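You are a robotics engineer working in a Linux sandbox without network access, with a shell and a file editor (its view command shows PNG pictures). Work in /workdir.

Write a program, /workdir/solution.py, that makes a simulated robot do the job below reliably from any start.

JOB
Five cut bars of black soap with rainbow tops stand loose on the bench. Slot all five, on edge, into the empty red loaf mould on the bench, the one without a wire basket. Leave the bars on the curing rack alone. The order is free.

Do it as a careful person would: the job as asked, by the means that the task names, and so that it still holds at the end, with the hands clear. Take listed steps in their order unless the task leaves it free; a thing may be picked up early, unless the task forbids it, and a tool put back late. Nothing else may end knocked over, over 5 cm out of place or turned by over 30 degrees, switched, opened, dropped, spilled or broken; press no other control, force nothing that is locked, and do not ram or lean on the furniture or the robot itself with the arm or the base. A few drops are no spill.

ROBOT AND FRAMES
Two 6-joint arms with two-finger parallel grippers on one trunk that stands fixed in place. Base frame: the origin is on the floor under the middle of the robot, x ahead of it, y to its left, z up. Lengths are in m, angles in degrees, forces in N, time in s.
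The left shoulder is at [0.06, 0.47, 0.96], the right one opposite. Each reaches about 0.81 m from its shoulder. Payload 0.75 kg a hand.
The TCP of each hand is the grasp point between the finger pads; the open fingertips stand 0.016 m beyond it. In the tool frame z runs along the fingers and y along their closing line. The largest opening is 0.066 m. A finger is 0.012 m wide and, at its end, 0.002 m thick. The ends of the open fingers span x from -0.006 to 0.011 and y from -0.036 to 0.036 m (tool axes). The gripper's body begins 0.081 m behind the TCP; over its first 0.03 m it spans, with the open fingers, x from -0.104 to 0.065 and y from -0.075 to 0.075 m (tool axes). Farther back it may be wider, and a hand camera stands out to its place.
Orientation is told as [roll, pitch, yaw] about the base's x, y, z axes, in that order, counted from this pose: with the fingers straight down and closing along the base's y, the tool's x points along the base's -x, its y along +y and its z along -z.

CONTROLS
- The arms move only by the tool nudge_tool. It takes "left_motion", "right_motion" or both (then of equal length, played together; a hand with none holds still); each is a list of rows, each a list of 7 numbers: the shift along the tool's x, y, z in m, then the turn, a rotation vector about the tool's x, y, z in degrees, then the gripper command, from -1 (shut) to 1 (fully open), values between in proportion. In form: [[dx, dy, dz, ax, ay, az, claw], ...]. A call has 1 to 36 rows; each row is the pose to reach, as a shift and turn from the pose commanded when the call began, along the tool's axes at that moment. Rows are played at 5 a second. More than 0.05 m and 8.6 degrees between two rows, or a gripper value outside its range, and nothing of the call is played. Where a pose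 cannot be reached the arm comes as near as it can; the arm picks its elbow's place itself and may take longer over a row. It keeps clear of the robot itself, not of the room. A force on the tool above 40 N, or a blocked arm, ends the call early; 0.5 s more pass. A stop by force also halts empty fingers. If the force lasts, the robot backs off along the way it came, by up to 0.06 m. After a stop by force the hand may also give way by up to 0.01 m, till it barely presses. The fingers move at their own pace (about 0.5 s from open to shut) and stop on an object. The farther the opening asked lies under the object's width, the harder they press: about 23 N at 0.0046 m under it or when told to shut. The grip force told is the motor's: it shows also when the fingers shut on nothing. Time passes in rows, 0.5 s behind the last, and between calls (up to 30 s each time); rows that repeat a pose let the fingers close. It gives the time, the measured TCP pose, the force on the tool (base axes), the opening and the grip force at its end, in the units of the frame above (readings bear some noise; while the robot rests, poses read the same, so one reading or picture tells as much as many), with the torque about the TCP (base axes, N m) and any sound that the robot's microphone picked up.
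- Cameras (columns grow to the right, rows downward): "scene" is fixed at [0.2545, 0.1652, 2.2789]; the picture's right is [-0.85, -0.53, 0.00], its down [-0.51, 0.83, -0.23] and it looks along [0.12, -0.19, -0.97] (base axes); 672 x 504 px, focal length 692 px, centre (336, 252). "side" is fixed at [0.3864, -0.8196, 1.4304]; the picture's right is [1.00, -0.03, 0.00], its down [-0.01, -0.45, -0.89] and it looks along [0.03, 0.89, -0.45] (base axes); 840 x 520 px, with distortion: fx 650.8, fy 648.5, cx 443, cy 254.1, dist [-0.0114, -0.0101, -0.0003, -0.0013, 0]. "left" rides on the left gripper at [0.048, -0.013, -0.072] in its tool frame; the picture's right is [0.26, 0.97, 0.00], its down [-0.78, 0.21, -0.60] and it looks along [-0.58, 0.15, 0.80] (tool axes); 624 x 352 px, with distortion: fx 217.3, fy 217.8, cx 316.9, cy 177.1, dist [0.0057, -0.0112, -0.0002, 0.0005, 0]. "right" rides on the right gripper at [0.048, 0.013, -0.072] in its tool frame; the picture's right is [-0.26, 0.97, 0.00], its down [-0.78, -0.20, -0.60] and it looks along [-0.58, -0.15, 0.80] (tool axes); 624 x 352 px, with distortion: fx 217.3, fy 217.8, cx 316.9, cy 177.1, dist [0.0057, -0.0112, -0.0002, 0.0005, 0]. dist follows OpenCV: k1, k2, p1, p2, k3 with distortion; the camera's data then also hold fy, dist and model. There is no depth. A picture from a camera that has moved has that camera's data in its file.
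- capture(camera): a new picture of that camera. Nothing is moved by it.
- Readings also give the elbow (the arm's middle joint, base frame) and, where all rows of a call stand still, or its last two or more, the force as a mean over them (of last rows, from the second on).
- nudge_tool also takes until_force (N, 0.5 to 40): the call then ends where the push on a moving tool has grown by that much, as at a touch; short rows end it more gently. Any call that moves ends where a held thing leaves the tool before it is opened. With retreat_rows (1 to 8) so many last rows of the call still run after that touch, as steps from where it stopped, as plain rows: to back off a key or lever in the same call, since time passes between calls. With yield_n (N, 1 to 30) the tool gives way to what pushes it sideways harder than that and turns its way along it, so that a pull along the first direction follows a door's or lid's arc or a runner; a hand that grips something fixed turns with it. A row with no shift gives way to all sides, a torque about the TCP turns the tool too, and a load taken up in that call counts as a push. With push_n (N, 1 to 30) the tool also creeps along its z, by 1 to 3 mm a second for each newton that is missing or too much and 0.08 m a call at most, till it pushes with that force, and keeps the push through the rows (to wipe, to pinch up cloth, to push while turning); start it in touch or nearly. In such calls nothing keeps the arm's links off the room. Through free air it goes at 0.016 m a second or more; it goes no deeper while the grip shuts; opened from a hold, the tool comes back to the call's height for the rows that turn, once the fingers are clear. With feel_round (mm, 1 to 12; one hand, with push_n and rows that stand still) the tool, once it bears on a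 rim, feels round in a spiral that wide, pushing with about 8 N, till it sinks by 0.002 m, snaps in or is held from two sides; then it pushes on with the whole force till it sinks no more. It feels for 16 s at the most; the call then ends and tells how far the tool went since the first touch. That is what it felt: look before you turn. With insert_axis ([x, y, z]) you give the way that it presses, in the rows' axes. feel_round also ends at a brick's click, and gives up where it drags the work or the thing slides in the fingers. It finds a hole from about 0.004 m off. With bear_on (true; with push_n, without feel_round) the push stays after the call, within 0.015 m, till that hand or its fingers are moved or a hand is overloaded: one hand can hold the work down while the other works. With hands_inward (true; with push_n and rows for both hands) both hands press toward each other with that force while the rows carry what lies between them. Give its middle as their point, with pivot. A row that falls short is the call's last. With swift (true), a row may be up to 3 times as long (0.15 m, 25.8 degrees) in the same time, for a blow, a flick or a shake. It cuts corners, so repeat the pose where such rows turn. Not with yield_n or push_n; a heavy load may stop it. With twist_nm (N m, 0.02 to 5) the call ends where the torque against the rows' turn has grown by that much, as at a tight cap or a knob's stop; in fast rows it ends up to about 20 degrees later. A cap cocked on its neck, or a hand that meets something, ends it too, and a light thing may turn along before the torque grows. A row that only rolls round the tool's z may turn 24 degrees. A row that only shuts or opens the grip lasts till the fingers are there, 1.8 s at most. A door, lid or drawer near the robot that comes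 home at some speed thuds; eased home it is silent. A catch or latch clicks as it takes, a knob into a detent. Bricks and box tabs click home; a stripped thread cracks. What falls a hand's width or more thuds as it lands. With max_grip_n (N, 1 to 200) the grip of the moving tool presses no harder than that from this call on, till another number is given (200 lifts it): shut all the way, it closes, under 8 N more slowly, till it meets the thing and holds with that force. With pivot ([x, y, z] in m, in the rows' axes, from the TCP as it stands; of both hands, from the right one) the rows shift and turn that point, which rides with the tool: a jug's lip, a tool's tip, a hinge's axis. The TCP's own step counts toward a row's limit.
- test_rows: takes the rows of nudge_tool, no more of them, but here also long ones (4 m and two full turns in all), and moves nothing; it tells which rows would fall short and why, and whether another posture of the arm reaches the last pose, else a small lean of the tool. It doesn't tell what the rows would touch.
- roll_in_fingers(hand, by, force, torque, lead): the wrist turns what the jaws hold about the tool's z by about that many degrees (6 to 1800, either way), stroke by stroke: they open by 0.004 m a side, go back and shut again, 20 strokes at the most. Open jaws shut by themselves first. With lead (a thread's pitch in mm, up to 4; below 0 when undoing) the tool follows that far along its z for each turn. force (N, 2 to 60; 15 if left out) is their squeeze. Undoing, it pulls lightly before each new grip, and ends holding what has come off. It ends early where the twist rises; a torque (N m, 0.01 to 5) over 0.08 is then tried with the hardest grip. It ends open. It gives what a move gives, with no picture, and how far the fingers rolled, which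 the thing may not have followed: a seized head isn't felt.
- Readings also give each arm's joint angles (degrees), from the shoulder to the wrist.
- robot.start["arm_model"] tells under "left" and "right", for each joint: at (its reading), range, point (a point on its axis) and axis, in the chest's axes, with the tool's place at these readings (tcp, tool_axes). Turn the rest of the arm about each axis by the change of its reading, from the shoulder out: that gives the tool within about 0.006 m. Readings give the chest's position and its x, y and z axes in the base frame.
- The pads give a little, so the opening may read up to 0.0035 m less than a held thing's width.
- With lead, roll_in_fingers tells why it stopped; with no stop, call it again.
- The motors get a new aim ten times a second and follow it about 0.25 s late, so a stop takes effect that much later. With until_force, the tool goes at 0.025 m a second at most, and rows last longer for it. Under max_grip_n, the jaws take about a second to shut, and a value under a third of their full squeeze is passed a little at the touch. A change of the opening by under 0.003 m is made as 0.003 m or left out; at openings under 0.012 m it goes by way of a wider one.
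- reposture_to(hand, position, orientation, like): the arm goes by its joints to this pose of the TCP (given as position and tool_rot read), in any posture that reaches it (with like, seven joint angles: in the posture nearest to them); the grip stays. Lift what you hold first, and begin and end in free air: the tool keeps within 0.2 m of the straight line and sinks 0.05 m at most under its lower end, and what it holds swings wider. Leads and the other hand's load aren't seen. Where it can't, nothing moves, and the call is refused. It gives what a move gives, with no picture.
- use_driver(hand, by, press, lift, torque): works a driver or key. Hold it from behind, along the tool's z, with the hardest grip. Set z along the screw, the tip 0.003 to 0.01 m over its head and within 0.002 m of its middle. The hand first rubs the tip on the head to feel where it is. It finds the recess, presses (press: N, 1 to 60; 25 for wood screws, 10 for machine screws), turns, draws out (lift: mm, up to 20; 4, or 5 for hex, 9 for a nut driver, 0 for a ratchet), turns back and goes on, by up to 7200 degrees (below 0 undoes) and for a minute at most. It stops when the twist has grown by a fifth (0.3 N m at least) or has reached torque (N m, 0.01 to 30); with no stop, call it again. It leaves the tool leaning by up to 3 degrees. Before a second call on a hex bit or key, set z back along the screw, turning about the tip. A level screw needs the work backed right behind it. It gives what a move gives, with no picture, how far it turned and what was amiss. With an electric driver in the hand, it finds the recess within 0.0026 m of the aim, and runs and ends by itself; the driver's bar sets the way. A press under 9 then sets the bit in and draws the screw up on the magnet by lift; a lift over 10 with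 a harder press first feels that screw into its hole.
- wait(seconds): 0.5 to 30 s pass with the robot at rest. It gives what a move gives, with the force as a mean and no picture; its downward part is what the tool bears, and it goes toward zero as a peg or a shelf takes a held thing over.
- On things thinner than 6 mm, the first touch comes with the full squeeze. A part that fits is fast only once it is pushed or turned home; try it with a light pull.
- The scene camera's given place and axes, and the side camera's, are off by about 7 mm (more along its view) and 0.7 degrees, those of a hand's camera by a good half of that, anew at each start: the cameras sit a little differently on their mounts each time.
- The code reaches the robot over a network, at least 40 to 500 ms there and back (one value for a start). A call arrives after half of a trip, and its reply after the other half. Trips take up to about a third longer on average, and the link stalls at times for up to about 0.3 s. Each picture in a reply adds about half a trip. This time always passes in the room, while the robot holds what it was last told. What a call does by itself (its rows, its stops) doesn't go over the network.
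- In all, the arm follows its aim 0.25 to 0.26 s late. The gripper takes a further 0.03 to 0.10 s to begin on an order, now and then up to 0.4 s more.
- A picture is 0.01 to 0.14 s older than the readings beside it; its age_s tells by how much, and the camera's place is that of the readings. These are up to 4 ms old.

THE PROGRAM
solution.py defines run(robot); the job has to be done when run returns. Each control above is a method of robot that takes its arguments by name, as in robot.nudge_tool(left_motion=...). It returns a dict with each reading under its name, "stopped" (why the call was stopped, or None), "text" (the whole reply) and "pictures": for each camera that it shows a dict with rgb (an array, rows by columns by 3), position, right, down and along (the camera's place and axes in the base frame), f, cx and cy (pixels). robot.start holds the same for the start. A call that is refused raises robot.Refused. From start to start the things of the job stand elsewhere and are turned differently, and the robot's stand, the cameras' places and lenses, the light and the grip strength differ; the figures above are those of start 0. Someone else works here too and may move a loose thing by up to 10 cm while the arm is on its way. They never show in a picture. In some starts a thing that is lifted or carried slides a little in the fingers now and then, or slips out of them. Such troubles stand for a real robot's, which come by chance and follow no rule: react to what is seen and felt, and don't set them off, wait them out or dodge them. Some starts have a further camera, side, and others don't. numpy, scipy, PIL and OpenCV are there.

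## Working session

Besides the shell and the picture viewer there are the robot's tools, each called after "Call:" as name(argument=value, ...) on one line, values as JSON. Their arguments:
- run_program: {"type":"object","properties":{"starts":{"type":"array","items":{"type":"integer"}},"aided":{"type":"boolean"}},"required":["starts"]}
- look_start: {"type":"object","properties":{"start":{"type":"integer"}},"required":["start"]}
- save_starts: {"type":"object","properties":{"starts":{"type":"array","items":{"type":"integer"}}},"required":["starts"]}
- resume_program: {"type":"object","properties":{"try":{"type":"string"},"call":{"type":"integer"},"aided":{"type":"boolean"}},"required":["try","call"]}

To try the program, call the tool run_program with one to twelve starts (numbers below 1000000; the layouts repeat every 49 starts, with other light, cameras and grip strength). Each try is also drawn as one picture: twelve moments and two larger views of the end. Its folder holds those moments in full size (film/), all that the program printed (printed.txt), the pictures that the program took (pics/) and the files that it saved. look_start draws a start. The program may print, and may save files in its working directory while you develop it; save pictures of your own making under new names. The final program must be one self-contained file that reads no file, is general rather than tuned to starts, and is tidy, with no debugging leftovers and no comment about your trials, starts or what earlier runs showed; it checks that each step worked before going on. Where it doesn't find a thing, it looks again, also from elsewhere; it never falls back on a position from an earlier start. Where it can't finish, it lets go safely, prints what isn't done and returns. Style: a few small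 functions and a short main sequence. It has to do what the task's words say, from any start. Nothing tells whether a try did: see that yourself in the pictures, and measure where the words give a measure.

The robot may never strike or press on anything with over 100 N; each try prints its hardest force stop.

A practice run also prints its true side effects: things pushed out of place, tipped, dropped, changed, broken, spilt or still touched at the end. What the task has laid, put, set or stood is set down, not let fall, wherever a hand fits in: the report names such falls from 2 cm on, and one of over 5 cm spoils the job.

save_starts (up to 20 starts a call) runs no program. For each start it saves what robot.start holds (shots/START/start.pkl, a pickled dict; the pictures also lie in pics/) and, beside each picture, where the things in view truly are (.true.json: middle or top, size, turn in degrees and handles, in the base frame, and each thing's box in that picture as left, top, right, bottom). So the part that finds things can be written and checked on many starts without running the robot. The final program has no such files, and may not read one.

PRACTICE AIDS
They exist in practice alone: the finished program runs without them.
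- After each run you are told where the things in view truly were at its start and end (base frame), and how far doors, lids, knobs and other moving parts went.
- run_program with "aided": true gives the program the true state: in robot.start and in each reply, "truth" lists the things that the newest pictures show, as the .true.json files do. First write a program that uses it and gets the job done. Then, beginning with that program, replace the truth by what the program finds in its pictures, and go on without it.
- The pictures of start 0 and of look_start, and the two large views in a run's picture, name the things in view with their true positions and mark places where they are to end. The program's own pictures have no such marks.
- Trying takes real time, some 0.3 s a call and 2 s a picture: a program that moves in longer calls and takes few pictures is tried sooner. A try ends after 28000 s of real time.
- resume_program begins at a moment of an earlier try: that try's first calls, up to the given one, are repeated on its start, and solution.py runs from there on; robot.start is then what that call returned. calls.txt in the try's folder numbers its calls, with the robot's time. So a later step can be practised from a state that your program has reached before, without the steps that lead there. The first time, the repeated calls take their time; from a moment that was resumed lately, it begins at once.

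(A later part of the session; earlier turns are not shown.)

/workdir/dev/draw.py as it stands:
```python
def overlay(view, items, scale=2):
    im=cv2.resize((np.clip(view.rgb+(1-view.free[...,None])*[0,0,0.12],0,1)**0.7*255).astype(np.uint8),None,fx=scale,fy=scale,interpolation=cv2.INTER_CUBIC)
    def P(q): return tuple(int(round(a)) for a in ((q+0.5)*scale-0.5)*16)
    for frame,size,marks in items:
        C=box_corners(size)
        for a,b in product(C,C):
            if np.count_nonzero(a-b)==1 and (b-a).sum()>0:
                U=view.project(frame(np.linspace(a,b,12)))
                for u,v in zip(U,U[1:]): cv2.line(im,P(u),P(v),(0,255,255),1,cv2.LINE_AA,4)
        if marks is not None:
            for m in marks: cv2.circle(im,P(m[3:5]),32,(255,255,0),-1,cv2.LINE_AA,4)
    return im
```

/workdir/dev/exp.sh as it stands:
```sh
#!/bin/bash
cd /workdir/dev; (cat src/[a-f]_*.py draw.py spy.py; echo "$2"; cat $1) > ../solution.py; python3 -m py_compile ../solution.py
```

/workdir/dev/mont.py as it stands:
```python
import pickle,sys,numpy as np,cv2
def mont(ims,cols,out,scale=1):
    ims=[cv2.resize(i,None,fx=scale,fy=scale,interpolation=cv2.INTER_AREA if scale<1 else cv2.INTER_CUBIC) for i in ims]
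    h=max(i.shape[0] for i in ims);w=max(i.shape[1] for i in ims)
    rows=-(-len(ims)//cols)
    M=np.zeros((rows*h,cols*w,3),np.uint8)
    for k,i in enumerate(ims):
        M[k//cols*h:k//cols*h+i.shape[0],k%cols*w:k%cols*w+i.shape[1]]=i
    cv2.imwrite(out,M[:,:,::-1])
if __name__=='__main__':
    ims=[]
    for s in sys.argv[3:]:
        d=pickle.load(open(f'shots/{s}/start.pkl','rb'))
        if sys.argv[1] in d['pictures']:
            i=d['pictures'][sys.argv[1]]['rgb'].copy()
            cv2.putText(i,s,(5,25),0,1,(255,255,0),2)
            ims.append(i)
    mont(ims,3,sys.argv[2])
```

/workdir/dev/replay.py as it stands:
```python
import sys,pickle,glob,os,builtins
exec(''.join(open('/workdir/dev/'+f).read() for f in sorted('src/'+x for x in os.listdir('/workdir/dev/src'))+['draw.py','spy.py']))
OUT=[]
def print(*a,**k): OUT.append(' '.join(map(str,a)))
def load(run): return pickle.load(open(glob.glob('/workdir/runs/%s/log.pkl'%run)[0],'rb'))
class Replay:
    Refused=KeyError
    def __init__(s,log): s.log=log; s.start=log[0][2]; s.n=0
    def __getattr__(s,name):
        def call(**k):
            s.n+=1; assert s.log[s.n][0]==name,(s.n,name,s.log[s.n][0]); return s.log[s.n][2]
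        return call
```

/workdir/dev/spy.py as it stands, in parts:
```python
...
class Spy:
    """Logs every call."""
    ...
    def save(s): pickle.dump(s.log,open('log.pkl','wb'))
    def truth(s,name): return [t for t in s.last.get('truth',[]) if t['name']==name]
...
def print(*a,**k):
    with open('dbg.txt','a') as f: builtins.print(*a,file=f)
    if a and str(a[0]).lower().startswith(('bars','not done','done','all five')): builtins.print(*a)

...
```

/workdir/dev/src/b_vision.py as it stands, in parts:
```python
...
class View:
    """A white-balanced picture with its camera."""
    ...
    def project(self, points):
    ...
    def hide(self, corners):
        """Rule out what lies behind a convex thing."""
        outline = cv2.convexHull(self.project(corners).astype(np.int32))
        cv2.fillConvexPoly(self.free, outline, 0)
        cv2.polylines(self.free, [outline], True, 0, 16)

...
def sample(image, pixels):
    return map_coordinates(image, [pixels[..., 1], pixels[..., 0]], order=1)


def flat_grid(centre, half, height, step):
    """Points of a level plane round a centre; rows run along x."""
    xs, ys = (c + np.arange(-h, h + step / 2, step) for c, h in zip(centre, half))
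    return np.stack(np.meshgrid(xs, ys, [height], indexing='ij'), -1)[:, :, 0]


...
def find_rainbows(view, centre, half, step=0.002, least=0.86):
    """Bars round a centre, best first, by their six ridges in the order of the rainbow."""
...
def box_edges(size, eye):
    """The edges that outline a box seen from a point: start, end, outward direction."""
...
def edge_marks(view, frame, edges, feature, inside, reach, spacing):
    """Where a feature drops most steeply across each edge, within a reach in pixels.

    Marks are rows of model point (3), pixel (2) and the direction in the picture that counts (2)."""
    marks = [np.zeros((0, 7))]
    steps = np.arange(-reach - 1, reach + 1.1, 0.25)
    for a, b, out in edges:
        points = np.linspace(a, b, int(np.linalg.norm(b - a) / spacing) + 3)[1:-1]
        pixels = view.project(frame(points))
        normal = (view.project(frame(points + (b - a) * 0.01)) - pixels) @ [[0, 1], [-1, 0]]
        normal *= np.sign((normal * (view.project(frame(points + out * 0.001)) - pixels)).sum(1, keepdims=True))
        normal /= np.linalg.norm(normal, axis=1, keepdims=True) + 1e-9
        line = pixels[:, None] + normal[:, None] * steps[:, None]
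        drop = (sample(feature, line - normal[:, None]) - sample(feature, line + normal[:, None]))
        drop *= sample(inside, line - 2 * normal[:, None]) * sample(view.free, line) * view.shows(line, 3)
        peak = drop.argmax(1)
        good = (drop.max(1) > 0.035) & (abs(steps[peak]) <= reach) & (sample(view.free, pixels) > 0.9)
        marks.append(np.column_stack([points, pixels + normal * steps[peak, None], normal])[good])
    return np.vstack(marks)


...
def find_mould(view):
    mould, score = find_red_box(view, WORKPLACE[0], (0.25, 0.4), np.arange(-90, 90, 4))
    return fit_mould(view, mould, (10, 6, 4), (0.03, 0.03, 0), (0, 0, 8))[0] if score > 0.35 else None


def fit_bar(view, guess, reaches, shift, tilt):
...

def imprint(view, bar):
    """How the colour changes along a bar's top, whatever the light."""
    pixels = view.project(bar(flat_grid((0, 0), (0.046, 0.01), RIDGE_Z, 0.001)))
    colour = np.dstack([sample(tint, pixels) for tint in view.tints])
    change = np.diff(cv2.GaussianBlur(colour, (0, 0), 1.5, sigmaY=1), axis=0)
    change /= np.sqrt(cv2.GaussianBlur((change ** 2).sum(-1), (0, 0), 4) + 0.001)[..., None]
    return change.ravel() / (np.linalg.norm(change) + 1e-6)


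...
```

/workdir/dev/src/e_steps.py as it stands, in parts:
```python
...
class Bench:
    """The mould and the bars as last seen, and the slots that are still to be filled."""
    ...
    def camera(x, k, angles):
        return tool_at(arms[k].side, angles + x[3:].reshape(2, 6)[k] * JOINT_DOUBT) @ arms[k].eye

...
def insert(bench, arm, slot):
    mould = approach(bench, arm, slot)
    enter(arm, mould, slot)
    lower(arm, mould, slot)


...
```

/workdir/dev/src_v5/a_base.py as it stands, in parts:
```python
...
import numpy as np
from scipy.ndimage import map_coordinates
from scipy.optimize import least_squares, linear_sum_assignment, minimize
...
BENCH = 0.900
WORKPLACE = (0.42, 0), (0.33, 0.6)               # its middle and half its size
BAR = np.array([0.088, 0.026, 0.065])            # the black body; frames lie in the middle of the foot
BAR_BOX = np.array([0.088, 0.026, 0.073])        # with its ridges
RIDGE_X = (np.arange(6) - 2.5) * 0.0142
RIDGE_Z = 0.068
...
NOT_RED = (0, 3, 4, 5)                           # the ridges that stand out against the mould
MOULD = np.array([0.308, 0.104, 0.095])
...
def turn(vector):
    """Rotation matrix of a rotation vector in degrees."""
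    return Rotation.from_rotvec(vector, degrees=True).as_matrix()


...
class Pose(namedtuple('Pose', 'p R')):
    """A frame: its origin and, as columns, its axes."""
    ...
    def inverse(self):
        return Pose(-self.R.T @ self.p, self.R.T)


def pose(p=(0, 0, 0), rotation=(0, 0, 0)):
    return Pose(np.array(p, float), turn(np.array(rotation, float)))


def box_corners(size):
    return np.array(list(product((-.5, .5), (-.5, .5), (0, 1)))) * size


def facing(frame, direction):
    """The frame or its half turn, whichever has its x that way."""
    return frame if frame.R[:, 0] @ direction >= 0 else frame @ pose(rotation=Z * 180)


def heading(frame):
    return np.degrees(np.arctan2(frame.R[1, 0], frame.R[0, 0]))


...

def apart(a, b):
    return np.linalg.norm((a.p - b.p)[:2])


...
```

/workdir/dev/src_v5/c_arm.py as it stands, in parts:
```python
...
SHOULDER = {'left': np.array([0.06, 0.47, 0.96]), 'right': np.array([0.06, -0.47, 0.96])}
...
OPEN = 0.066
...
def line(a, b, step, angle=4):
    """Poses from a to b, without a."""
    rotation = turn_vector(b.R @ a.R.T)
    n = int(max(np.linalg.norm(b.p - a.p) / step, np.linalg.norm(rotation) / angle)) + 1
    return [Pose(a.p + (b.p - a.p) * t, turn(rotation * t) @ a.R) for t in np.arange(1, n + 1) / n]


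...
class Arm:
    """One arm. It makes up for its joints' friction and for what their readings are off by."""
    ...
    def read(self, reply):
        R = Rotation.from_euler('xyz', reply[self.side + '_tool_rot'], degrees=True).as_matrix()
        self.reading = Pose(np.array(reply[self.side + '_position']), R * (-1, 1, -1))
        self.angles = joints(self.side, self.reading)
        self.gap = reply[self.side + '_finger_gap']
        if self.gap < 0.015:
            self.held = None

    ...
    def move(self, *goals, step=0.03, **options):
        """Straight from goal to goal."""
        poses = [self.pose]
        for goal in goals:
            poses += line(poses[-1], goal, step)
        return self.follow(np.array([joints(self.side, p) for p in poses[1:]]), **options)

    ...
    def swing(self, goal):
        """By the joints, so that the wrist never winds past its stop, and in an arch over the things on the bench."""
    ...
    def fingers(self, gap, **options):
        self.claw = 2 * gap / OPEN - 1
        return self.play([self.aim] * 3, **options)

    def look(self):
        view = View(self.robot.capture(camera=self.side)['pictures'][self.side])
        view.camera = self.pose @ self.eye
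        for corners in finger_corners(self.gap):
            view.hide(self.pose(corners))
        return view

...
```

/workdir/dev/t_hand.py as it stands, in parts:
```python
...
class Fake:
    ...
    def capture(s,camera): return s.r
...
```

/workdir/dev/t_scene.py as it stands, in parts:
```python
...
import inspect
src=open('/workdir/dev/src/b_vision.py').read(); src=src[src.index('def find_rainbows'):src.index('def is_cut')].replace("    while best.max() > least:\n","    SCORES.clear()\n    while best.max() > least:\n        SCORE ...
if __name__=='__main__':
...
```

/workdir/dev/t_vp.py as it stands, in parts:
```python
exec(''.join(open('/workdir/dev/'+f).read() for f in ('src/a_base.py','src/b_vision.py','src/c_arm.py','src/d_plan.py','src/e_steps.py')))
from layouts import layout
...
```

```bash
cd /workdir/dev; python3 - <<'E'
p='src/b_vision.py'; s=open(p).read()
s=s.replace('''    marks = [np.zeros((0, 7))]
    for k in NOT_RED:
''','''    marks = [np.zeros((0, 7))]
    for k in NOT_RED if bar.R[2, 2] > 0.5 else ():
''')
s=s.replace('''def imprint(view, bar):''','''def outline_match(view, bar, shifts):
    """For each shift of a bar, how much of its outline would part dark from pale."""
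    edges = box_edges(BAR_SOLID, bar.inverse()(view.camera.p))
    points = np.vstack([np.linspace(np.r_[a, out], np.r_[b, out], int(np.linalg.norm(b - a) / 0.007) + 2)[1:-1] for a, b, out in edges])
    inner, outer = (view.project(bar(points[:, :3] + points[:, 3:] * d) + shifts[:, None]) for d in (-0.003, 0.004))
    dark, pale, free = -sample(view.dark, inner), -sample(view.dark, outer), sample(view.free, outer)
    contrast = np.clip((pale - dark) / (pale + dark + 0.05) / 0.3, -1, 1)
    return (contrast * free + 0.4 * (1 - free)).mean(1)


def ridge_match(view, bar):
    """How well the colours of the rainbow show where a bar's ridges would be, from whichever side."""
    near = np.array(list(product((-0.003, 0, 0.003), (-0.011, 0, 0.011), (0.066, 0.069, 0.072))))
    return np.mean([sample(colour, view.project(bar(near + X * x))).mean() ** 0.5 for colour, x in zip(view.ridges, RIDGE_X)])


def find_fallen(view, centre, half, step=0.004):
    """Bars round a centre that lie flat, stand on end or are upside down, best first."""
    grid = flat_grid(centre, half, BENCH + 0.03, step)
    pixels = view.project(grid)
    black = np.clip(2.5 + sample(view.dark, pixels) / 0.08, 0, 1) * sample(view.free, pixels)
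    blobs = cv2.GaussianBlur(black, (0, 0), 0.018 / step) - cv2.GaussianBlur(black, (0, 0), 0.05 / step)
    shifts = flat_grid((0, 0), (0.028, 0.028), 0, step).reshape(-1, 3)
    middle, found = Z * BAR_SOLID[2] / 2, []
    for spot in grid[(blobs == maximum_filter(blobs, 11)) & (blobs > 0.12)]:
        guesses = [resting(turn(Z * yaw) @ turn(way), spot) for way, yaw in product((X * 90, Y * 90, X * 180), range(0, 180, 9))]
        scores = np.array([outline_match(view, guess, shifts) for guess in guesses])
        k, shift = np.unravel_index(scores.argmax(), scores.shape)
        flips = [(guesses[k] + shifts[shift]) @ pose(middle, flip) @ pose(-middle) for flip in np.eye(4, 3) * 180]
        bar = max(flips, key=lambda b: ridge_match(view, b))
        found.append((scores.max(), np.round(sorted(ridge_match(view, b) for b in flips), 2), fit_bar(view, bar, (5, 3, 2), (0.005, 0.005, 0), (0, 0, 5))[0]))
    return sorted(found, key=lambda f: -f[0])


def imprint(view, bar):''')
open(p,'w').write(s)
p='src/a_base.py'; s=open(p).read()
s=s.replace("import map_coordinates","import map_coordinates, maximum_filter")
s=s.replace("RIDGE_X =","BAR_SOLID = np.array([0.088, 0.026, 0.070])      # as far as these can be pressed on\nRIDGE_X =")
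s=s.replace('''def apart(a, b):''','''def resting(R, place):
    """A bar turned so, lying on the bench with its middle over that place."""
    corners = box_corners(BAR_SOLID) @ R.T
    return Pose(np.r_[place[:2] - corners.mean(0)[:2], BENCH - corners[:, 2].min()], R)


def apart(a, b):''')
open(p,'w').write(s)
E
cat > t_fall.py <<'E'
exec(open('/workdir/dev/replay.py').read())
import time
from mont import mont
P=builtins.print; ims=[]
def kind(b): return 'UEF?'[int(np.argmax(abs(b.R[2,[2,0,1]])))] if b.R[2,2]>-0.5 else 'D'
for run in sys.argv[1:]:
    L=load(run)
    r=[r for n,k,r in L if n=='capture' and k['camera']=='scene'][-1]; v=View(r['pictures']['scene']); t0=time.time()
    m=find_mould(v); st=find_rainbows(v,*WORKPLACE)
    tm=[t for t in r['truth'] if t['name']=='empty loaf mould'][0]; off=np.r_[np.array(tm['centre'][:2])-m.p[:2],0]
    v.hide(m(box_corners(MOULD)))
    for b in st: v.hide(b(box_corners(BAR_BOX)))
    F=find_fallen(v,*WORKPLACE)
    P(run,len(st),'%.1fs'%(time.time()-t0),[(t['centre'],t['yaw']) for t in r['truth'] if t['name'].startswith('bar') and t['tilt']>30])
    for sc,rm,b in F[:4]: P('   %.2f'%sc,rm,kind(b),np.round(b(Z*0.0365)+off,3),round(heading(b)))
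    ims.append(overlay(v,[(b,BAR,None) for sc,rm,b in F if sc>0.5]))
mont(ims,3,'/tmp/z.png',0.48)
E
python3 t_fall.py 037_start11 037_start16 037_start22 037_start27 034_start0 013_start3
```

```text
Traceback (most recent call last):
  File "/workdir/dev/t_fall.py", line 10, in <module>
    tm=[t for t in r['truth'] if t['name']=='empty loaf mould'][0]; off=np.r_[np.array(tm['centre'][:2])-m.p[:2],0]
       ~~~~~~~~~~~~~~~~~~~~~~~~~~~~~~~~~~~~~~~~~~~~~~~~~~~~~~~~^^^
IndexError: list index out of range
```

```bash
cd /workdir/dev; sed -i "s/tm=\[t for t in r\['truth'\] if t\['name'\]=='empty loaf mould'\]\[0\]/tm=[t for n,k,rr in L for t in rr.get('truth',[]) if t['name']=='empty loaf mould'][-1]/" t_fall.py; python3 t_fall.py 037_start11 037_start16 037_start22 037_start27 034_start0 013_start3
```

```text
037_start11 2 2.9s [([0.348, 0.291, 0.913], 99.0), ([0.259, -0.284, 0.913], -81.0)]
   0.90 [0.   0.   0.   0.82] F [0.347 0.293 0.913] 99
   0.84 [0.   0.   0.01 0.01] D [0.21  0.142 0.934] 90
   0.78 [0.   0.   0.   0.01] D [ 0.063 -0.481  0.934] 11
   0.68 [0.   0.1  0.13 0.16] E [ 0.703 -0.359  0.944] 9
037_start16 2 2.1s [([-0.027, -1.195, 0.013], 156.0), ([0.306, 0.356, 0.913], 161.0), ([0.277, -0.264, 0.913], -47.0)]
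   0.92 [0.04 0.04 0.06 0.76] F [0.309 0.353 0.913] 161
   0.75 [0.06 0.08 0.13 0.15] E [ 0.687 -0.241  0.944] 60
   0.69 [0.01 0.03 0.21 0.22] U [0.668 0.015 0.936] 100
   0.68 [0.03 0.14 0.43 0.69] F [ 0.786 -0.022  0.913] -168
037_start22 2 1.8s [([0.312, 0.158, 0.913], -36.0), ([0.324, 0.354, 0.913], -126.0)]
   0.99 [0.   0.   0.05 0.61] F [0.323 0.352 0.913] -126
   0.81 [0. 0. 0. 0.] U [ 0.061 -0.473  0.936] 14
   0.71 [0.05 0.1  0.14 0.15] E [ 0.681 -0.336  0.944] 6
   0.67 [0.   0.   0.2  0.22] E [0.34  0.142 0.944] -155
037_start27 2 2.6s [([-0.021, -1.083, 0.013], -35.0), ([0.351, 0.296, 0.913], 97.0), ([0.357, -0.371, 0.913], -79.0)]
   0.96 [0.   0.   0.05 0.58] F [ 0.357 -0.371  0.913] -79
   0.96 [0.02 0.02 0.03 0.82] F [0.355 0.295 0.913] 97
   0.85 [0.   0.   0.01 0.01] D [0.066 0.468 0.934] 164
   0.65 [0. 0. 0. 0.] U [0.768 0.133 0.936] 70
034_start0 4 1.4s [([0.505, -0.131, 0.944], 156.0)]
   0.75 [0. 0. 0. 0.] U [ 0.06  -0.484  0.936] 20
   0.58 [0. 0. 0. 0.] E [0.738 0.322 0.944] 153
   0.57 [0. 0. 0. 0.] U [ 0.141 -0.41   0.936] 163
   0.49 [0. 0. 0. 0.] F [0.737 0.427 0.913] 1
013_start3 4 2.6s [([0.582, 0.242, 0.921], 9.0)]
   0.94 [0.   0.02 0.04 0.7 ] F [0.585 0.244 0.913] 8
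   0.83 [0.   0.   0.   0.01] D [0.065 0.47  0.934] -17
   0.71 [0.1  0.12 0.13 0.14] E [0.682 0.04  0.944] -78
   0.69 [0. 0. 0. 0.] E [0.588 0.358 0.944] 0
```

```bash
cd /workdir/dev; python3 - <<'E'
p='src/b_vision.py'; s=open(p).read()
s=s.replace('''    black = np.clip(2.5 + sample(view.dark, pixels) / 0.08, 0, 1) * sample(view.free, pixels)
    blobs = cv2.GaussianBlur(black, (0, 0), 0.018 / step) - cv2.GaussianBlur(black, (0, 0), 0.05 / step)
''','''    pale = -sample(view.dark, pixels)
    around = cv2.morphologyEx(cv2.medianBlur(pale, 5), cv2.MORPH_CLOSE, np.ones((int(0.12 / step) | 1,) * 2))
    blobs = cv2.GaussianBlur(np.clip(3.5 - 5 * pale / (around + 0.01), 0, 1) * sample(view.free, pixels), (0, 0), 0.018 / step)
    global DBG; DBG = blobs  #D
''').replace("(blobs > 0.12)","(blobs > 0.3)")
open(p,'w').write(s)
E
sed -i 's/ims.append(overlay/ims.append(cv2.resize(np.uint8(np.dstack([DBG.T]*3)*255),(1344,1008))); ims.append(overlay/; s/mont(ims,3,.*/mont(ims,4,"\/tmp\/z.png",0.36)/' t_fall.py; python3 t_fall.py 037_start11 037_start16 037_start22 037_start27 034_start0 013_start3
```

```text
037_start11 2 3.7s [([0.348, 0.291, 0.913], 99.0), ([0.259, -0.284, 0.913], -81.0)]
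   0.95 [0.   0.   0.07 0.69] F [ 0.263 -0.287  0.913] -81
   0.90 [0.   0.   0.   0.82] F [0.347 0.293 0.913] 99
   0.84 [0.   0.   0.01 0.01] D [0.21  0.142 0.934] 90
   0.78 [0.   0.   0.   0.01] D [ 0.063 -0.481  0.934] 11
037_start16 2 3.0s [([-0.027, -1.195, 0.013], 156.0), ([0.306, 0.356, 0.913], 161.0), ([0.277, -0.264, 0.913], -47.0)]
   0.93 [0.01 0.03 0.03 0.53] F [ 0.277 -0.265  0.913] -48
   0.92 [0.04 0.04 0.06 0.76] F [0.309 0.353 0.913] 161
   0.75 [0.06 0.08 0.13 0.15] E [ 0.687 -0.241  0.944] 60
   0.69 [0.01 0.03 0.21 0.22] U [0.668 0.015 0.936] 100
037_start22 2 2.1s [([0.312, 0.158, 0.913], -36.0), ([0.324, 0.354, 0.913], -126.0)]
   0.99 [0.   0.   0.05 0.61] F [0.323 0.352 0.913] -126
   0.83 [0.   0.   0.03 0.84] F [0.313 0.158 0.913] -36
   0.71 [0.05 0.1  0.14 0.15] E [ 0.681 -0.336  0.944] 6
   0.56 [0. 0. 0. 0.] F [0.127 0.413 0.913] 84
037_start27 2 3.7s [([-0.021, -1.083, 0.013], -35.0), ([0.351, 0.296, 0.913], 97.0), ([0.357, -0.371, 0.913], -79.0)]
   0.96 [0.   0.   0.05 0.58] F [ 0.357 -0.371  0.913] -79
   0.96 [0.02 0.02 0.03 0.82] F [0.355 0.295 0.913] 97
   0.65 [0.15 0.21 0.27 0.28] F [0.688 0.127 0.913] -170
   0.64 [0. 0. 0. 0.] E [0.592 0.35  0.944] 165
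034_start0 4 2.1s [([0.505, -0.131, 0.944], 156.0)]
   0.79 [0.   0.   0.13 0.48] E [ 0.506 -0.131  0.944] -54
   0.75 [0. 0. 0. 0.] U [ 0.06  -0.484  0.936] 20
   0.58 [0. 0. 0. 0.] E [0.738 0.322 0.944] 153
   0.57 [0. 0. 0. 0.] U [ 0.141 -0.41   0.936] 163
013_start3 4 2.3s [([0.582, 0.242, 0.921], 9.0)]
   0.94 [0.   0.02 0.04 0.7 ] F [0.585 0.244 0.913] 8
   0.71 [0.13 0.13 0.3  0.34] E [0.678 0.126 0.944] 11
   0.69 [0. 0. 0. 0.] E [0.588 0.358 0.944] 0
   0.63 [0. 0. 0. 0.] E [0.732 0.355 0.944] 8
```

View /tmp/z.png

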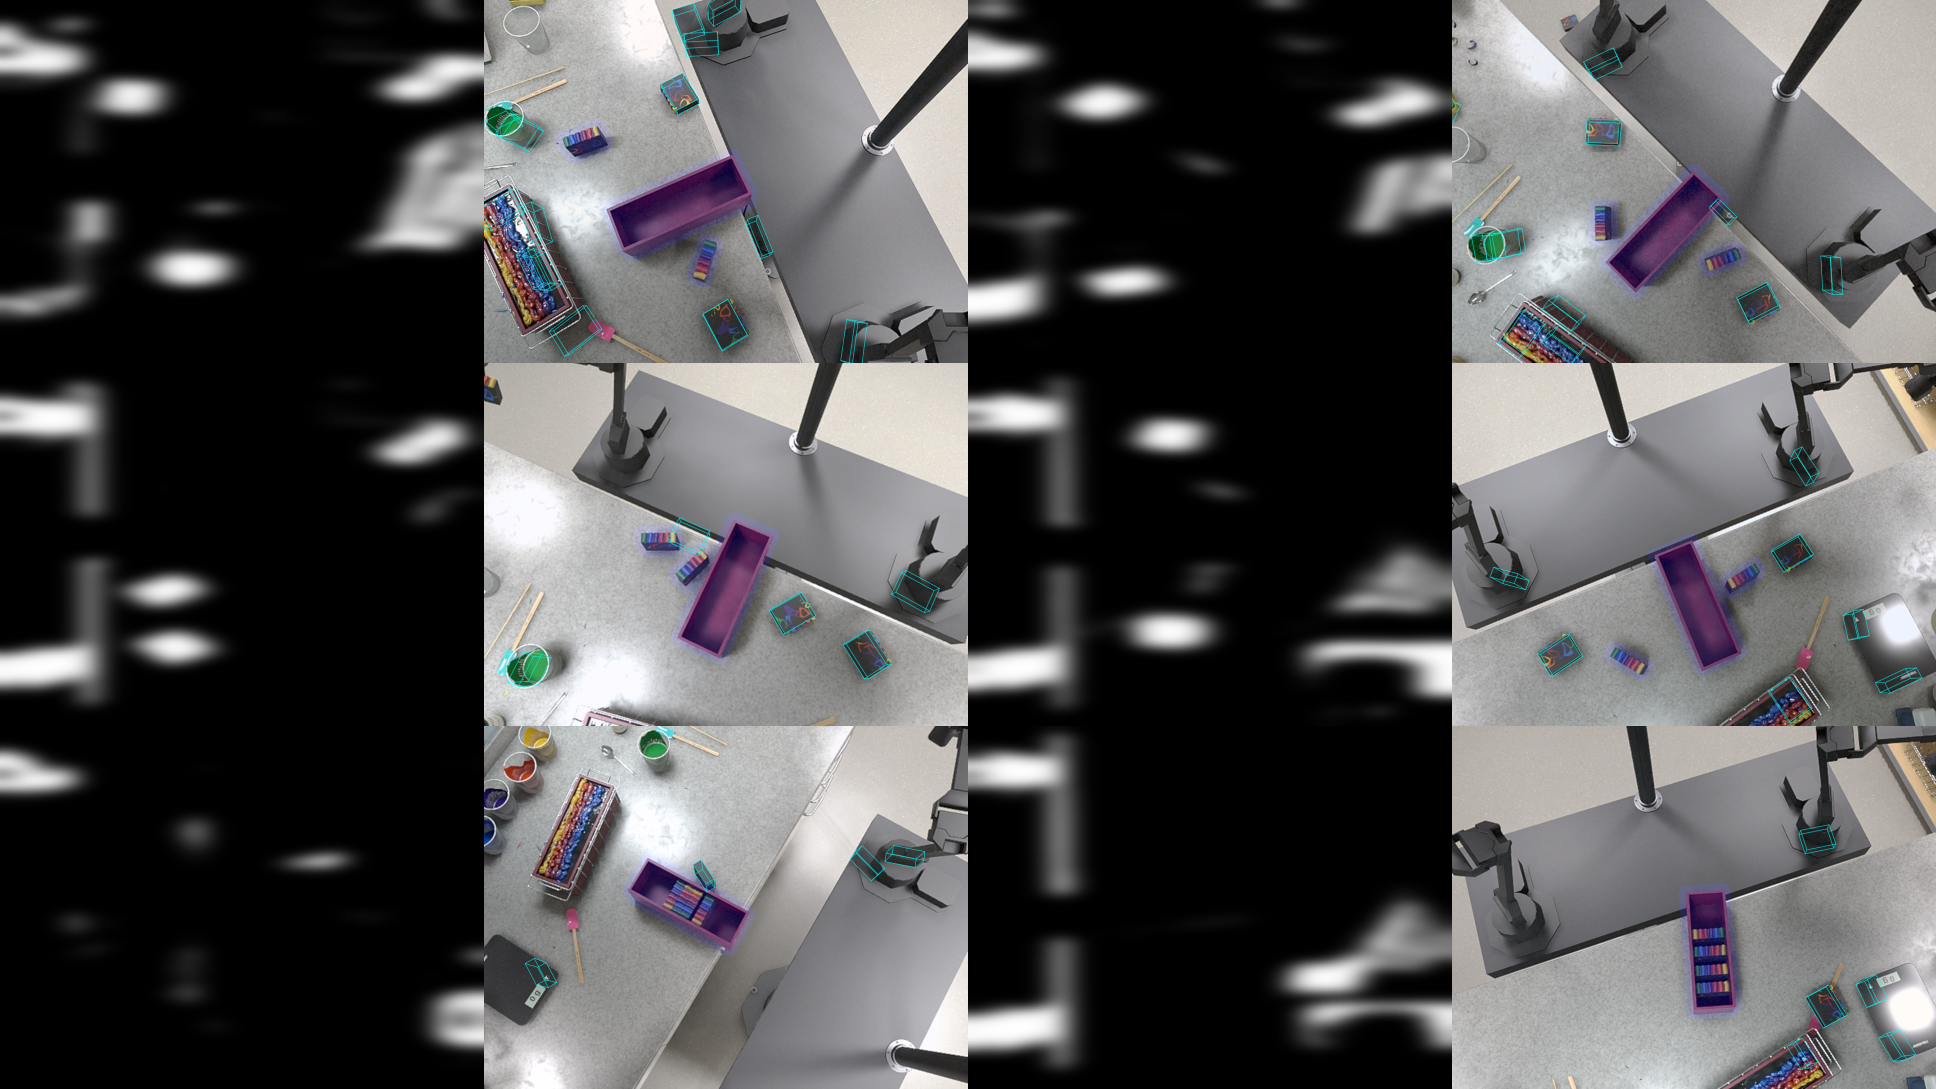

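```bash
cd /workdir/dev; cat > x_res.py <<'E'
def resume(robot):
    robot=Spy(robot); st=dict(robot.wait(seconds=0.5)); st['pictures']={s:robot.capture(camera=s)['pictures'][s] for s in SHOULDER}
    robot.start=st
    bench=Bench(robot,{side:Arm(robot,side) for side in SHOULDER})
    for s,(e,p,R) in STATE['arms'].items(): bench.arms[s].error=np.array(e); bench.arms[s].eye=Pose(np.array(p),np.array(R))
    bench.offset=np.array(STATE['offset']); bench.front=STATE['front']; bench.junk=[]
    return robot,bench
def odd(robot): return [(t['centre'],t['yaw'],t['tilt']) for t in robot.truth('bar of rainbow soap') if t['tilt']>3 and t['centre'][2]>0.8]
E
cat > x_drag.py <<'E'
def run(robot):
    robot,bench=resume(robot); arm=bench.arms['left']
    F=facing(pose((0.351,0.296,BENCH+0.026),Z*0),-X)
    def tool(F,tilt,z): 
        R=turn(Y*(180+tilt)); return F@Pose(Z*z-R@np.array([0.0045,0,0.016]),R)
    arm.claw=2*0.05/OPEN-1
    for press,tilt,moves in ((0.004,0,[((0,0.05),0),((0,0),40)]),(0.010,0,[((0,-0.05),0),((0,0),-60)]),(0.010,25,[((0.05,0),0),((0,0),-50),((-0.05,0.03),0)]),(0.02,25,[((0,-0.05),0),((0,0),50)])):
        arm.swing(tool(F,tilt,0.06)); arm.look(); c,y,t=min(odd(robot),key=lambda o:abs(o[0][1]-0.3)); F=Pose(np.array([c[0],c[1],BENCH+0.026]),F.R)
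        arm.move(tool(F,tilt,0.015)); f0=np.array(robot.last['left_contact_force']); arm.move(tool(F,tilt,-press),step=0.005,learn=0)
        builtins.print('press',press,tilt,c,y,'z',round((arm.pose.p-tool(F,tilt,0).p)[2]*1e3,1),np.round(robot.last['left_contact_force']-f0))
        for d,a in moves:
            F=Pose(F.p+(*d,0),turn(Z*a)@F.R); arm.move(*line(arm.pose+Z*(tool(F,tilt,-press).p[2]-arm.pose.p[2]),tool(F,tilt,-press),0.008,4),learn=0); arm.look()
            builtins.print('  ',d,a,'hand',np.round((arm.pose.p-tool(F,tilt,0).p)*1e3),[o for o in odd(robot) if o[0][1]>0])
        arm.move(tool(F,tilt,0.04),learn=0)
    robot.save()
E
cat > st.sh <<'E'
#!/bin/bash
grep -h '^STATE' /workdir/runs/$1/dbg.txt | tail -1 | sed 's/^STATE [0-9]* /STATE=/'
E
chmod +x st.sh; cat x_res.py x_drag.py > /tmp/x.py; ./exp.sh /tmp/x.py "$(./st.sh 037_start27)"; tail -3 ../runs/037_start27/calls.txt
```

```text
91 201.3 s nudge_tool
92 202.4 s nudge_tool
93 202.7 s capture
```

Call:
resume_program(try="037_start27", call=93, aided=true)

```text
start 27: the program ran to its end; ended at 289 s after 54 calls; force stops 0; side effects: rainbow bar on the floor; rainbow bar is still touched; picture: runs/038_start27/film.png
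truly, at the start (base frame, m): bar of rainbow soap middle [0.363, 0.139, 0.936], turned 99.0 degrees; spare mould top [0.385, 0.0, 0.906], turned 0.0 degrees; bar of rainbow soap middle [0.262, -0.149, 0.936], turned -69.0 degrees; bar of rainbow soap middle [0.323, 0.299, 0.936], turned 127.0 degrees; bar of rainbow soap middle [0.361, -0.127, 0.936], turned 153.0 degrees; bar of rainbow soap middle [0.446, -0.21, 0.936], turned -143.0 degrees; empty loaf mould middle [0.385, 0.0, 0.947], turned 0.0 degrees; pink spatula spoon middle [0.562, 0.258, 0.904], turned -47.0 degrees; kitchen scale tare button middle [0.574, 0.37, 0.919], slid to -0.0 (shut 0.0, open 0.002)
truly, at the end (base frame, m): bar of rainbow soap middle [0.363, 0.139, 0.936], turned 99.0 degrees; spare mould top [0.385, 0.0, 0.906], turned 0.0 degrees; bar of rainbow soap middle [-0.021, -1.083, 0.013], turned -35.0 degrees; bar of rainbow soap middle [0.504, 0.194, 0.913], turned 84.0 degrees; bar of rainbow soap middle [0.357, -0.371, 0.913], turned -79.0 degrees; bar of rainbow soap middle [0.446, -0.21, 0.936], turned -143.0 degrees; pink spatula spoon middle [0.564, 0.259, 0.904], turned -49.0 degrees; kitchen scale tare button middle [0.574, 0.37, 0.919], slid to -0.0 (shut 0.0, open 0.002); empty loaf mould middle [0.385, 0.0, 0.947], turned 0.0 degrees; kitchen scale middle [0.66, 0.425, 0.909], turned -90.0 degrees; soap trimming middle [0.373, -0.824, 0.906], turned -18.0 degrees; loaf mould middle [0.715, 0.0, 0.953], turned -79.0 degrees; rainbow soap loaf middle [0.715, -0.001, 0.952]; wire basket middle [0.714, 0.002, 0.957], turned -79.0 degrees; soap trimming middle [0.402, -0.781, 0.904], turned -65.0 degrees; soap trimming middle [0.368, -0.913, 0.905], turned 76.0 degrees
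truly, parts that move: kitchen scale tare button slides from 0 (shut) to 2 (open) mm: -0 at the start, -0 to -0 on the way, -0 at the end; top left drawer unit drawer slides from 0 (shut) to 475 (open) mm: 0 at the start, 0 to 0 on the way, 0 at the end; microwave door turns from 0 (shut) to 100 (open) degrees: 0 at the start, 0 to 0 on the way, 0 at the end; top right drawer unit drawer slides from 0 (shut) to 475 (open) mm: 0 at the start, 0 to 0 on the way, 0 at the end
press 0.004 0 [0.351, 0.296, 0.913] 97.0 z -0.7 [-2.  2.  8.]
   (0, 0.05) 0 hand [ 1. -3. -1.] [([0.393, 0.299, 0.913], 90.0, 90)]
   (0, 0) 40 hand [ 1. -2. -1.] [([0.408, 0.309, 0.913], 91.0, 90)]
press 0.01 0 [0.408, 0.309, 0.913] 91.0 z -0.5 [ 16. -10.  28.]
   (0, -0.05) 0 hand [ 5.  3. -0.] [([0.412, 0.264, 0.913], 91.0, 90)]
   (0, 0) -60 hand [-1. -5. -0.] [([0.427, 0.262, 0.913], 83.0, 90)]
press 0.01 25 [0.426, 0.264, 0.913] 83.0 z 2.2 [-0.  1. 14.]
   (0.05, 0) 0 hand [ 3. -5.  2.] [([0.48, 0.259, 0.913], 82.0, 90)]
   (0, 0) -50 hand [  2. -13.   2.] [([0.485, 0.257, 0.913], 79.0, 90)]
   (-0.05, 0.03) 0 hand [ 52. -43.   2.] [([0.486, 0.257, 0.913], 80.0, 90)]
press 0.02 25 [0.486, 0.257, 0.913] 79.0 z 1.7 [14. -2. 29.]
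   (0, -0.05) 0 hand [9. 3. 2.] [([0.496, 0.208, 0.913], 81.0, 90)]
   (0, 0) 50 hand [12.  4.  2.] [([0.504, 0.194, 0.913], 84.0, 90)]
```

```bash
cd /workdir/dev; cat > /tmp/a.py <<'E'
import pickle,cv2,sys,numpy as np
sys.path.insert(0,'/workdir/dev')
from mont import mont
L=pickle.load(open('/workdir/runs/038_start27/log.pkl','rb'))
C=[(i,r) for i,(n,k,r) in enumerate(L) if n=='capture' and k['camera']=='left'][1:10]
for i,(n,k,r) in enumerate(L[:26]):
    if n=='nudge_tool' and 'left_motion' in k: print(i,r['left_position'],r['left_tool_rot'],r['left_finger_gap'],r['left_contact_force'],len(k['left_motion']))
mont([r['pictures']['left']['rgb'] for i,r in C],3,'/tmp/z.png',0.9)
E
python3 /tmp/a.py
```

```text
6 [0.3555, 0.3214, 1.0109] [2.9, -1.5, -172.0] 0.0506 [1.0, 0.2, 6.5] 20
7 [0.3442, 0.2971, 1.0029] [2.7, -1.8, -176.3] 0.0506 [-1.1, 2.0, 4.5] 2
9 [0.3438, 0.2952, 0.9602] [2.6, -1.8, -176.3] 0.0506 [1.3, 0.6, 6.7] 3
10 [0.3456, 0.2939, 0.9426] [2.9, -1.0, -176.2] 0.0499 [-1.0, 2.5, 14.4] 6
11 [0.3457, 0.3407, 0.9426] [3.3, -0.4, -176.5] 0.0506 [11.6, -8.2, 5.6] 8
13 [0.3467, 0.3397, 0.9422] [2.2, -2.3, -136.6] 0.0506 [-8.1, 0.6, 1.8] 12
15 [0.3467, 0.3402, 0.9818] [1.4, -2.8, -136.4] 0.0506 [2.8, -0.2, -9.9] 3
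16 [0.3474, 0.3392, 1.0361] [1.5, -2.8, -136.5] 0.0506 [4.1, -1.0, -7.9] 5
17 [0.3448, 0.3402, 1.0024] [1.5, -2.7, -136.6] 0.0506 [-0.4, -1.1, 6.2] 3
19 [0.4023, 0.3051, 0.9586] [1.4, -2.7, -136.6] 0.0506 [-12.9, 6.5, -0.9] 4
20 [0.4037, 0.3047, 0.9431] [1.7, -2.4, -136.5] 0.0512 [2.6, -3.0, 27.0] 7
21 [0.4077, 0.2597, 0.9436] [2.1, -2.0, -136.3] 0.0509 [-9.6, 10.1, 9.9] 8
23 [0.401, 0.2554, 0.9433] [3.4, 0.3, 164.4] 0.0502 [-1.4, -3.7, 22.5] 16
25 [0.4017, 0.2601, 0.9829] [3.0, -0.9, 163.2] 0.0506 [1.6, -1.3, -7.2] 4
```

View /tmp/z.png

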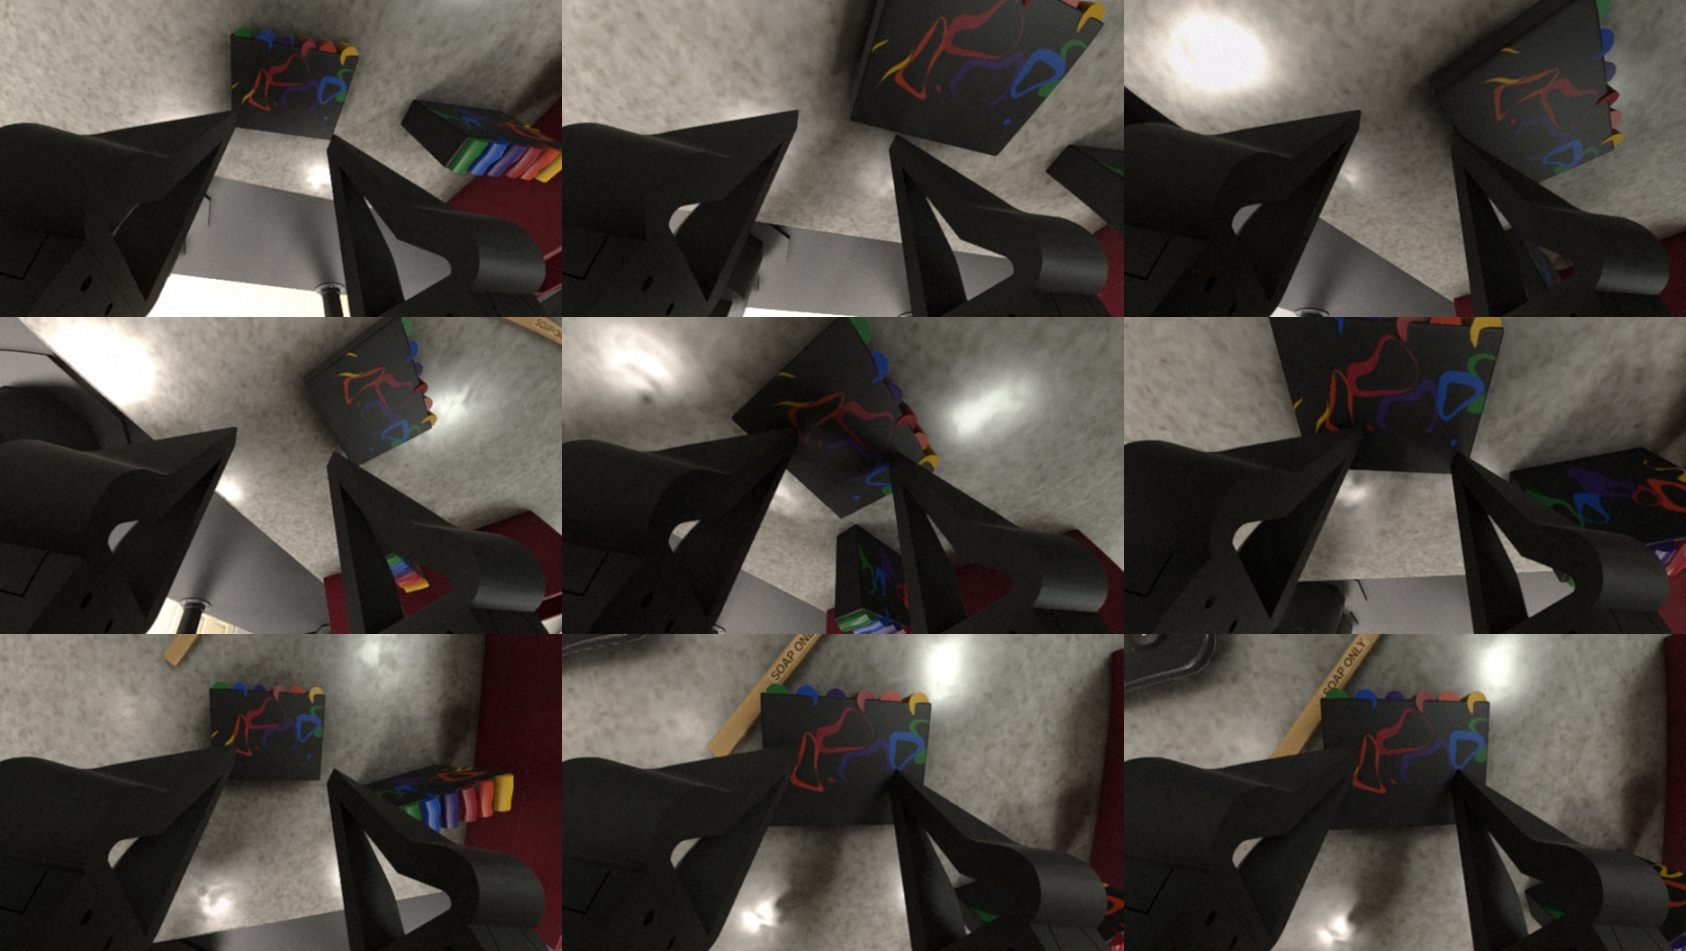

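```bash
cd /workdir/dev; cat > x_drag.py <<'E'
def run(robot):
    robot,bench=resume(robot); arm=bench.arms['left']
    def tool(F,tilt,z): 
        R=turn(Y*(180+tilt)); return F@Pose(Z*z-R@np.array([0.0045,0,0.016]),R)
    def now(tag=None):
        arm.look(); o=min(odd(robot),key=lambda o:abs(o[0][1]-0.3))
        if tag: builtins.print(tag,o[0][:2],o[1],np.round(arm.pose((0.0045,0,0.016)),3))
        return o
    F=facing(pose((0.351,0.296,BENCH+0.026),Z*0),-X)
    arm.claw=2*0.05/OPEN-1
    arm.swing(tool(F,0,0.06)); now('hover'); arm.move(tool(F,0,0.015)); now('near'); arm.move(tool(F,0,-0.004),step=0.005,learn=0); now('pressed')
    for d in (0.02,0.04):
        arm.move(tool(F+Y*d,0,-0.004),step=0.008,learn=0); now('drag')
    arm.move(tool(F+Y*0.04,0,0.03),learn=0)
    # spin by pushing the ends with a shut fingertip pair is not tried here; drag a corner in an arc instead
    arm.fingers(0)
    for k in range(2):
        c,y,t=now('before'); C=pose((c[0],c[1],BENCH+0.026),Z*y); p0=C((0.032,0.02,0))
        G=lambda p: Pose(np.array(p),F.R)
        arm.move(tool(G(p0),0,0.03),tool(G(p0),0,-0.005),step=0.008,learn=0)
        for a in (30,60,90):
            arm.move(*[tool(G((C@pose(rotation=Z*b))((0.032,0.02,0))),0,-0.005) for b in (a-20,a-10,a)],step=0.008,learn=0); now('arc%d'%a)
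        arm.move(arm.pose+Z*0.035,learn=0)
    robot.save()
E
cat x_res.py x_drag.py > /tmp/x.py; ./exp.sh /tmp/x.py "$(./st.sh 037_start27)"; grep TEXT ../runs/038_start27/dbg.txt | cut -c1-250
```

```text
   TEXT 33 left hand out of reach, approached as far as the arm can: row 3 (row 3: joint 6 at its end (1 is at the shoulder); short by 0.003 m and 7.0 degrees)
   TEXT 36 left hand out of reach, approached as far as the arm can: row 1 (row 1: joint 6 at its end (1 is at the shoulder); short by 0.009 m and 7.0 degrees)
   TEXT 39 left hand out of reach, approached as far as the arm can: row 1 (row 1: joint 6 at its end (1 is at the shoulder); short by 0.006 m and 3.0 degrees)
   TEXT 50 left hand out of reach, approached as far as the arm can: row 11 (row 11: joint 6 at its end (1 is at the shoulder); short by 0.003 m and 7.0 degrees)
   TEXT 53 left hand out of reach, approached as far as the arm can: row 1 (row 1: joint 6 at its end (1 is at the shoulder); short by 0.03 m and 7.0 degrees)
```

Call:
resume_program(try="037_start27", call=93, aided=true)

```text
start 27: the program ran to its end; ended at 249 s after 36 calls; force stops 0; side effects: rainbow bar on the floor; picture: runs/039_start27/film.png
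truly, at the start (base frame, m): bar of rainbow soap middle [0.363, 0.139, 0.936], turned 99.0 degrees; spare mould top [0.385, 0.0, 0.906], turned 0.0 degrees; bar of rainbow soap middle [0.262, -0.149, 0.936], turned -69.0 degrees; bar of rainbow soap middle [0.323, 0.299, 0.936], turned 127.0 degrees; bar of rainbow soap middle [0.361, -0.127, 0.936], turned 153.0 degrees; bar of rainbow soap middle [0.446, -0.21, 0.936], turned -143.0 degrees; empty loaf mould middle [0.385, 0.0, 0.947], turned 0.0 degrees; pink spatula spoon middle [0.562, 0.258, 0.904], turned -47.0 degrees; kitchen scale tare button middle [0.574, 0.37, 0.919], slid to -0.0 (shut 0.0, open 0.002)
truly, at the end (base frame, m): bar of rainbow soap middle [0.367, 0.095, 0.936], turned 97.0 degrees; spare mould top [0.385, -0.003, 0.906], turned 0.0 degrees; bar of rainbow soap middle [-0.021, -1.083, 0.013], turned -35.0 degrees; bar of rainbow soap middle [0.385, 0.185, 0.913], turned 97.0 degrees; bar of rainbow soap middle [0.357, -0.371, 0.913], turned -79.0 degrees; bar of rainbow soap middle [0.446, -0.21, 0.936], turned -143.0 degrees; empty loaf mould middle [0.385, -0.003, 0.947], turned 0.0 degrees; pink spatula spoon middle [0.562, 0.258, 0.904], turned -47.0 degrees; kitchen scale tare button middle [0.574, 0.37, 0.919], slid to -0.0 (shut 0.0, open 0.002); soap trimming middle [0.373, -0.824, 0.906], turned -18.0 degrees; soap trimming middle [0.402, -0.781, 0.904], turned -65.0 degrees; soap trimming middle [0.368, -0.913, 0.905], turned 76.0 degrees; soap trimming middle [0.401, -0.867, 0.904], turned 29.0 degrees; kitchen scale middle [0.66, 0.425, 0.909], turned -90.0 degrees; wire basket middle [0.714, 0.002, 0.957], turned -79.0 degrees; rainbow soap loaf middle [0.715, -0.001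, 0.952]
truly, parts that move: kitchen scale tare button slides from 0 (shut) to 2 (open) mm: -0 at the start, -0 to -0 on the way, -0 at the end
hover [0.351, 0.296] 97.0 [0.351 0.298 0.986]
near [0.394, 0.257] 97.0 [0.351 0.296 0.943]
pressed [0.394, 0.257] 97.0 [0.351 0.295 0.921]
drag [0.395, 0.258] 96.0 [0.35  0.315 0.92 ]
drag [0.395, 0.258] 95.0 [0.35  0.334 0.918]
before [0.395, 0.258] 95.0 [0.352 0.335 0.956]
arc30 [0.388, 0.245] 95.0 [0.364 0.274 0.926]
arc60 [0.386, 0.226] 96.0 [0.361 0.254 0.926]
arc90 [0.391, 0.21] 96.0 [0.367 0.237 0.926]
before [0.392, 0.209] 96.0 [0.365 0.235 0.959]
arc30 [0.385, 0.196] 97.0 [0.36  0.225 0.926]
arc60 [0.383, 0.188] 98.0 [0.356 0.205 0.926]
arc90 [0.385, 0.185] 97.0 [0.363 0.187 0.926]
```

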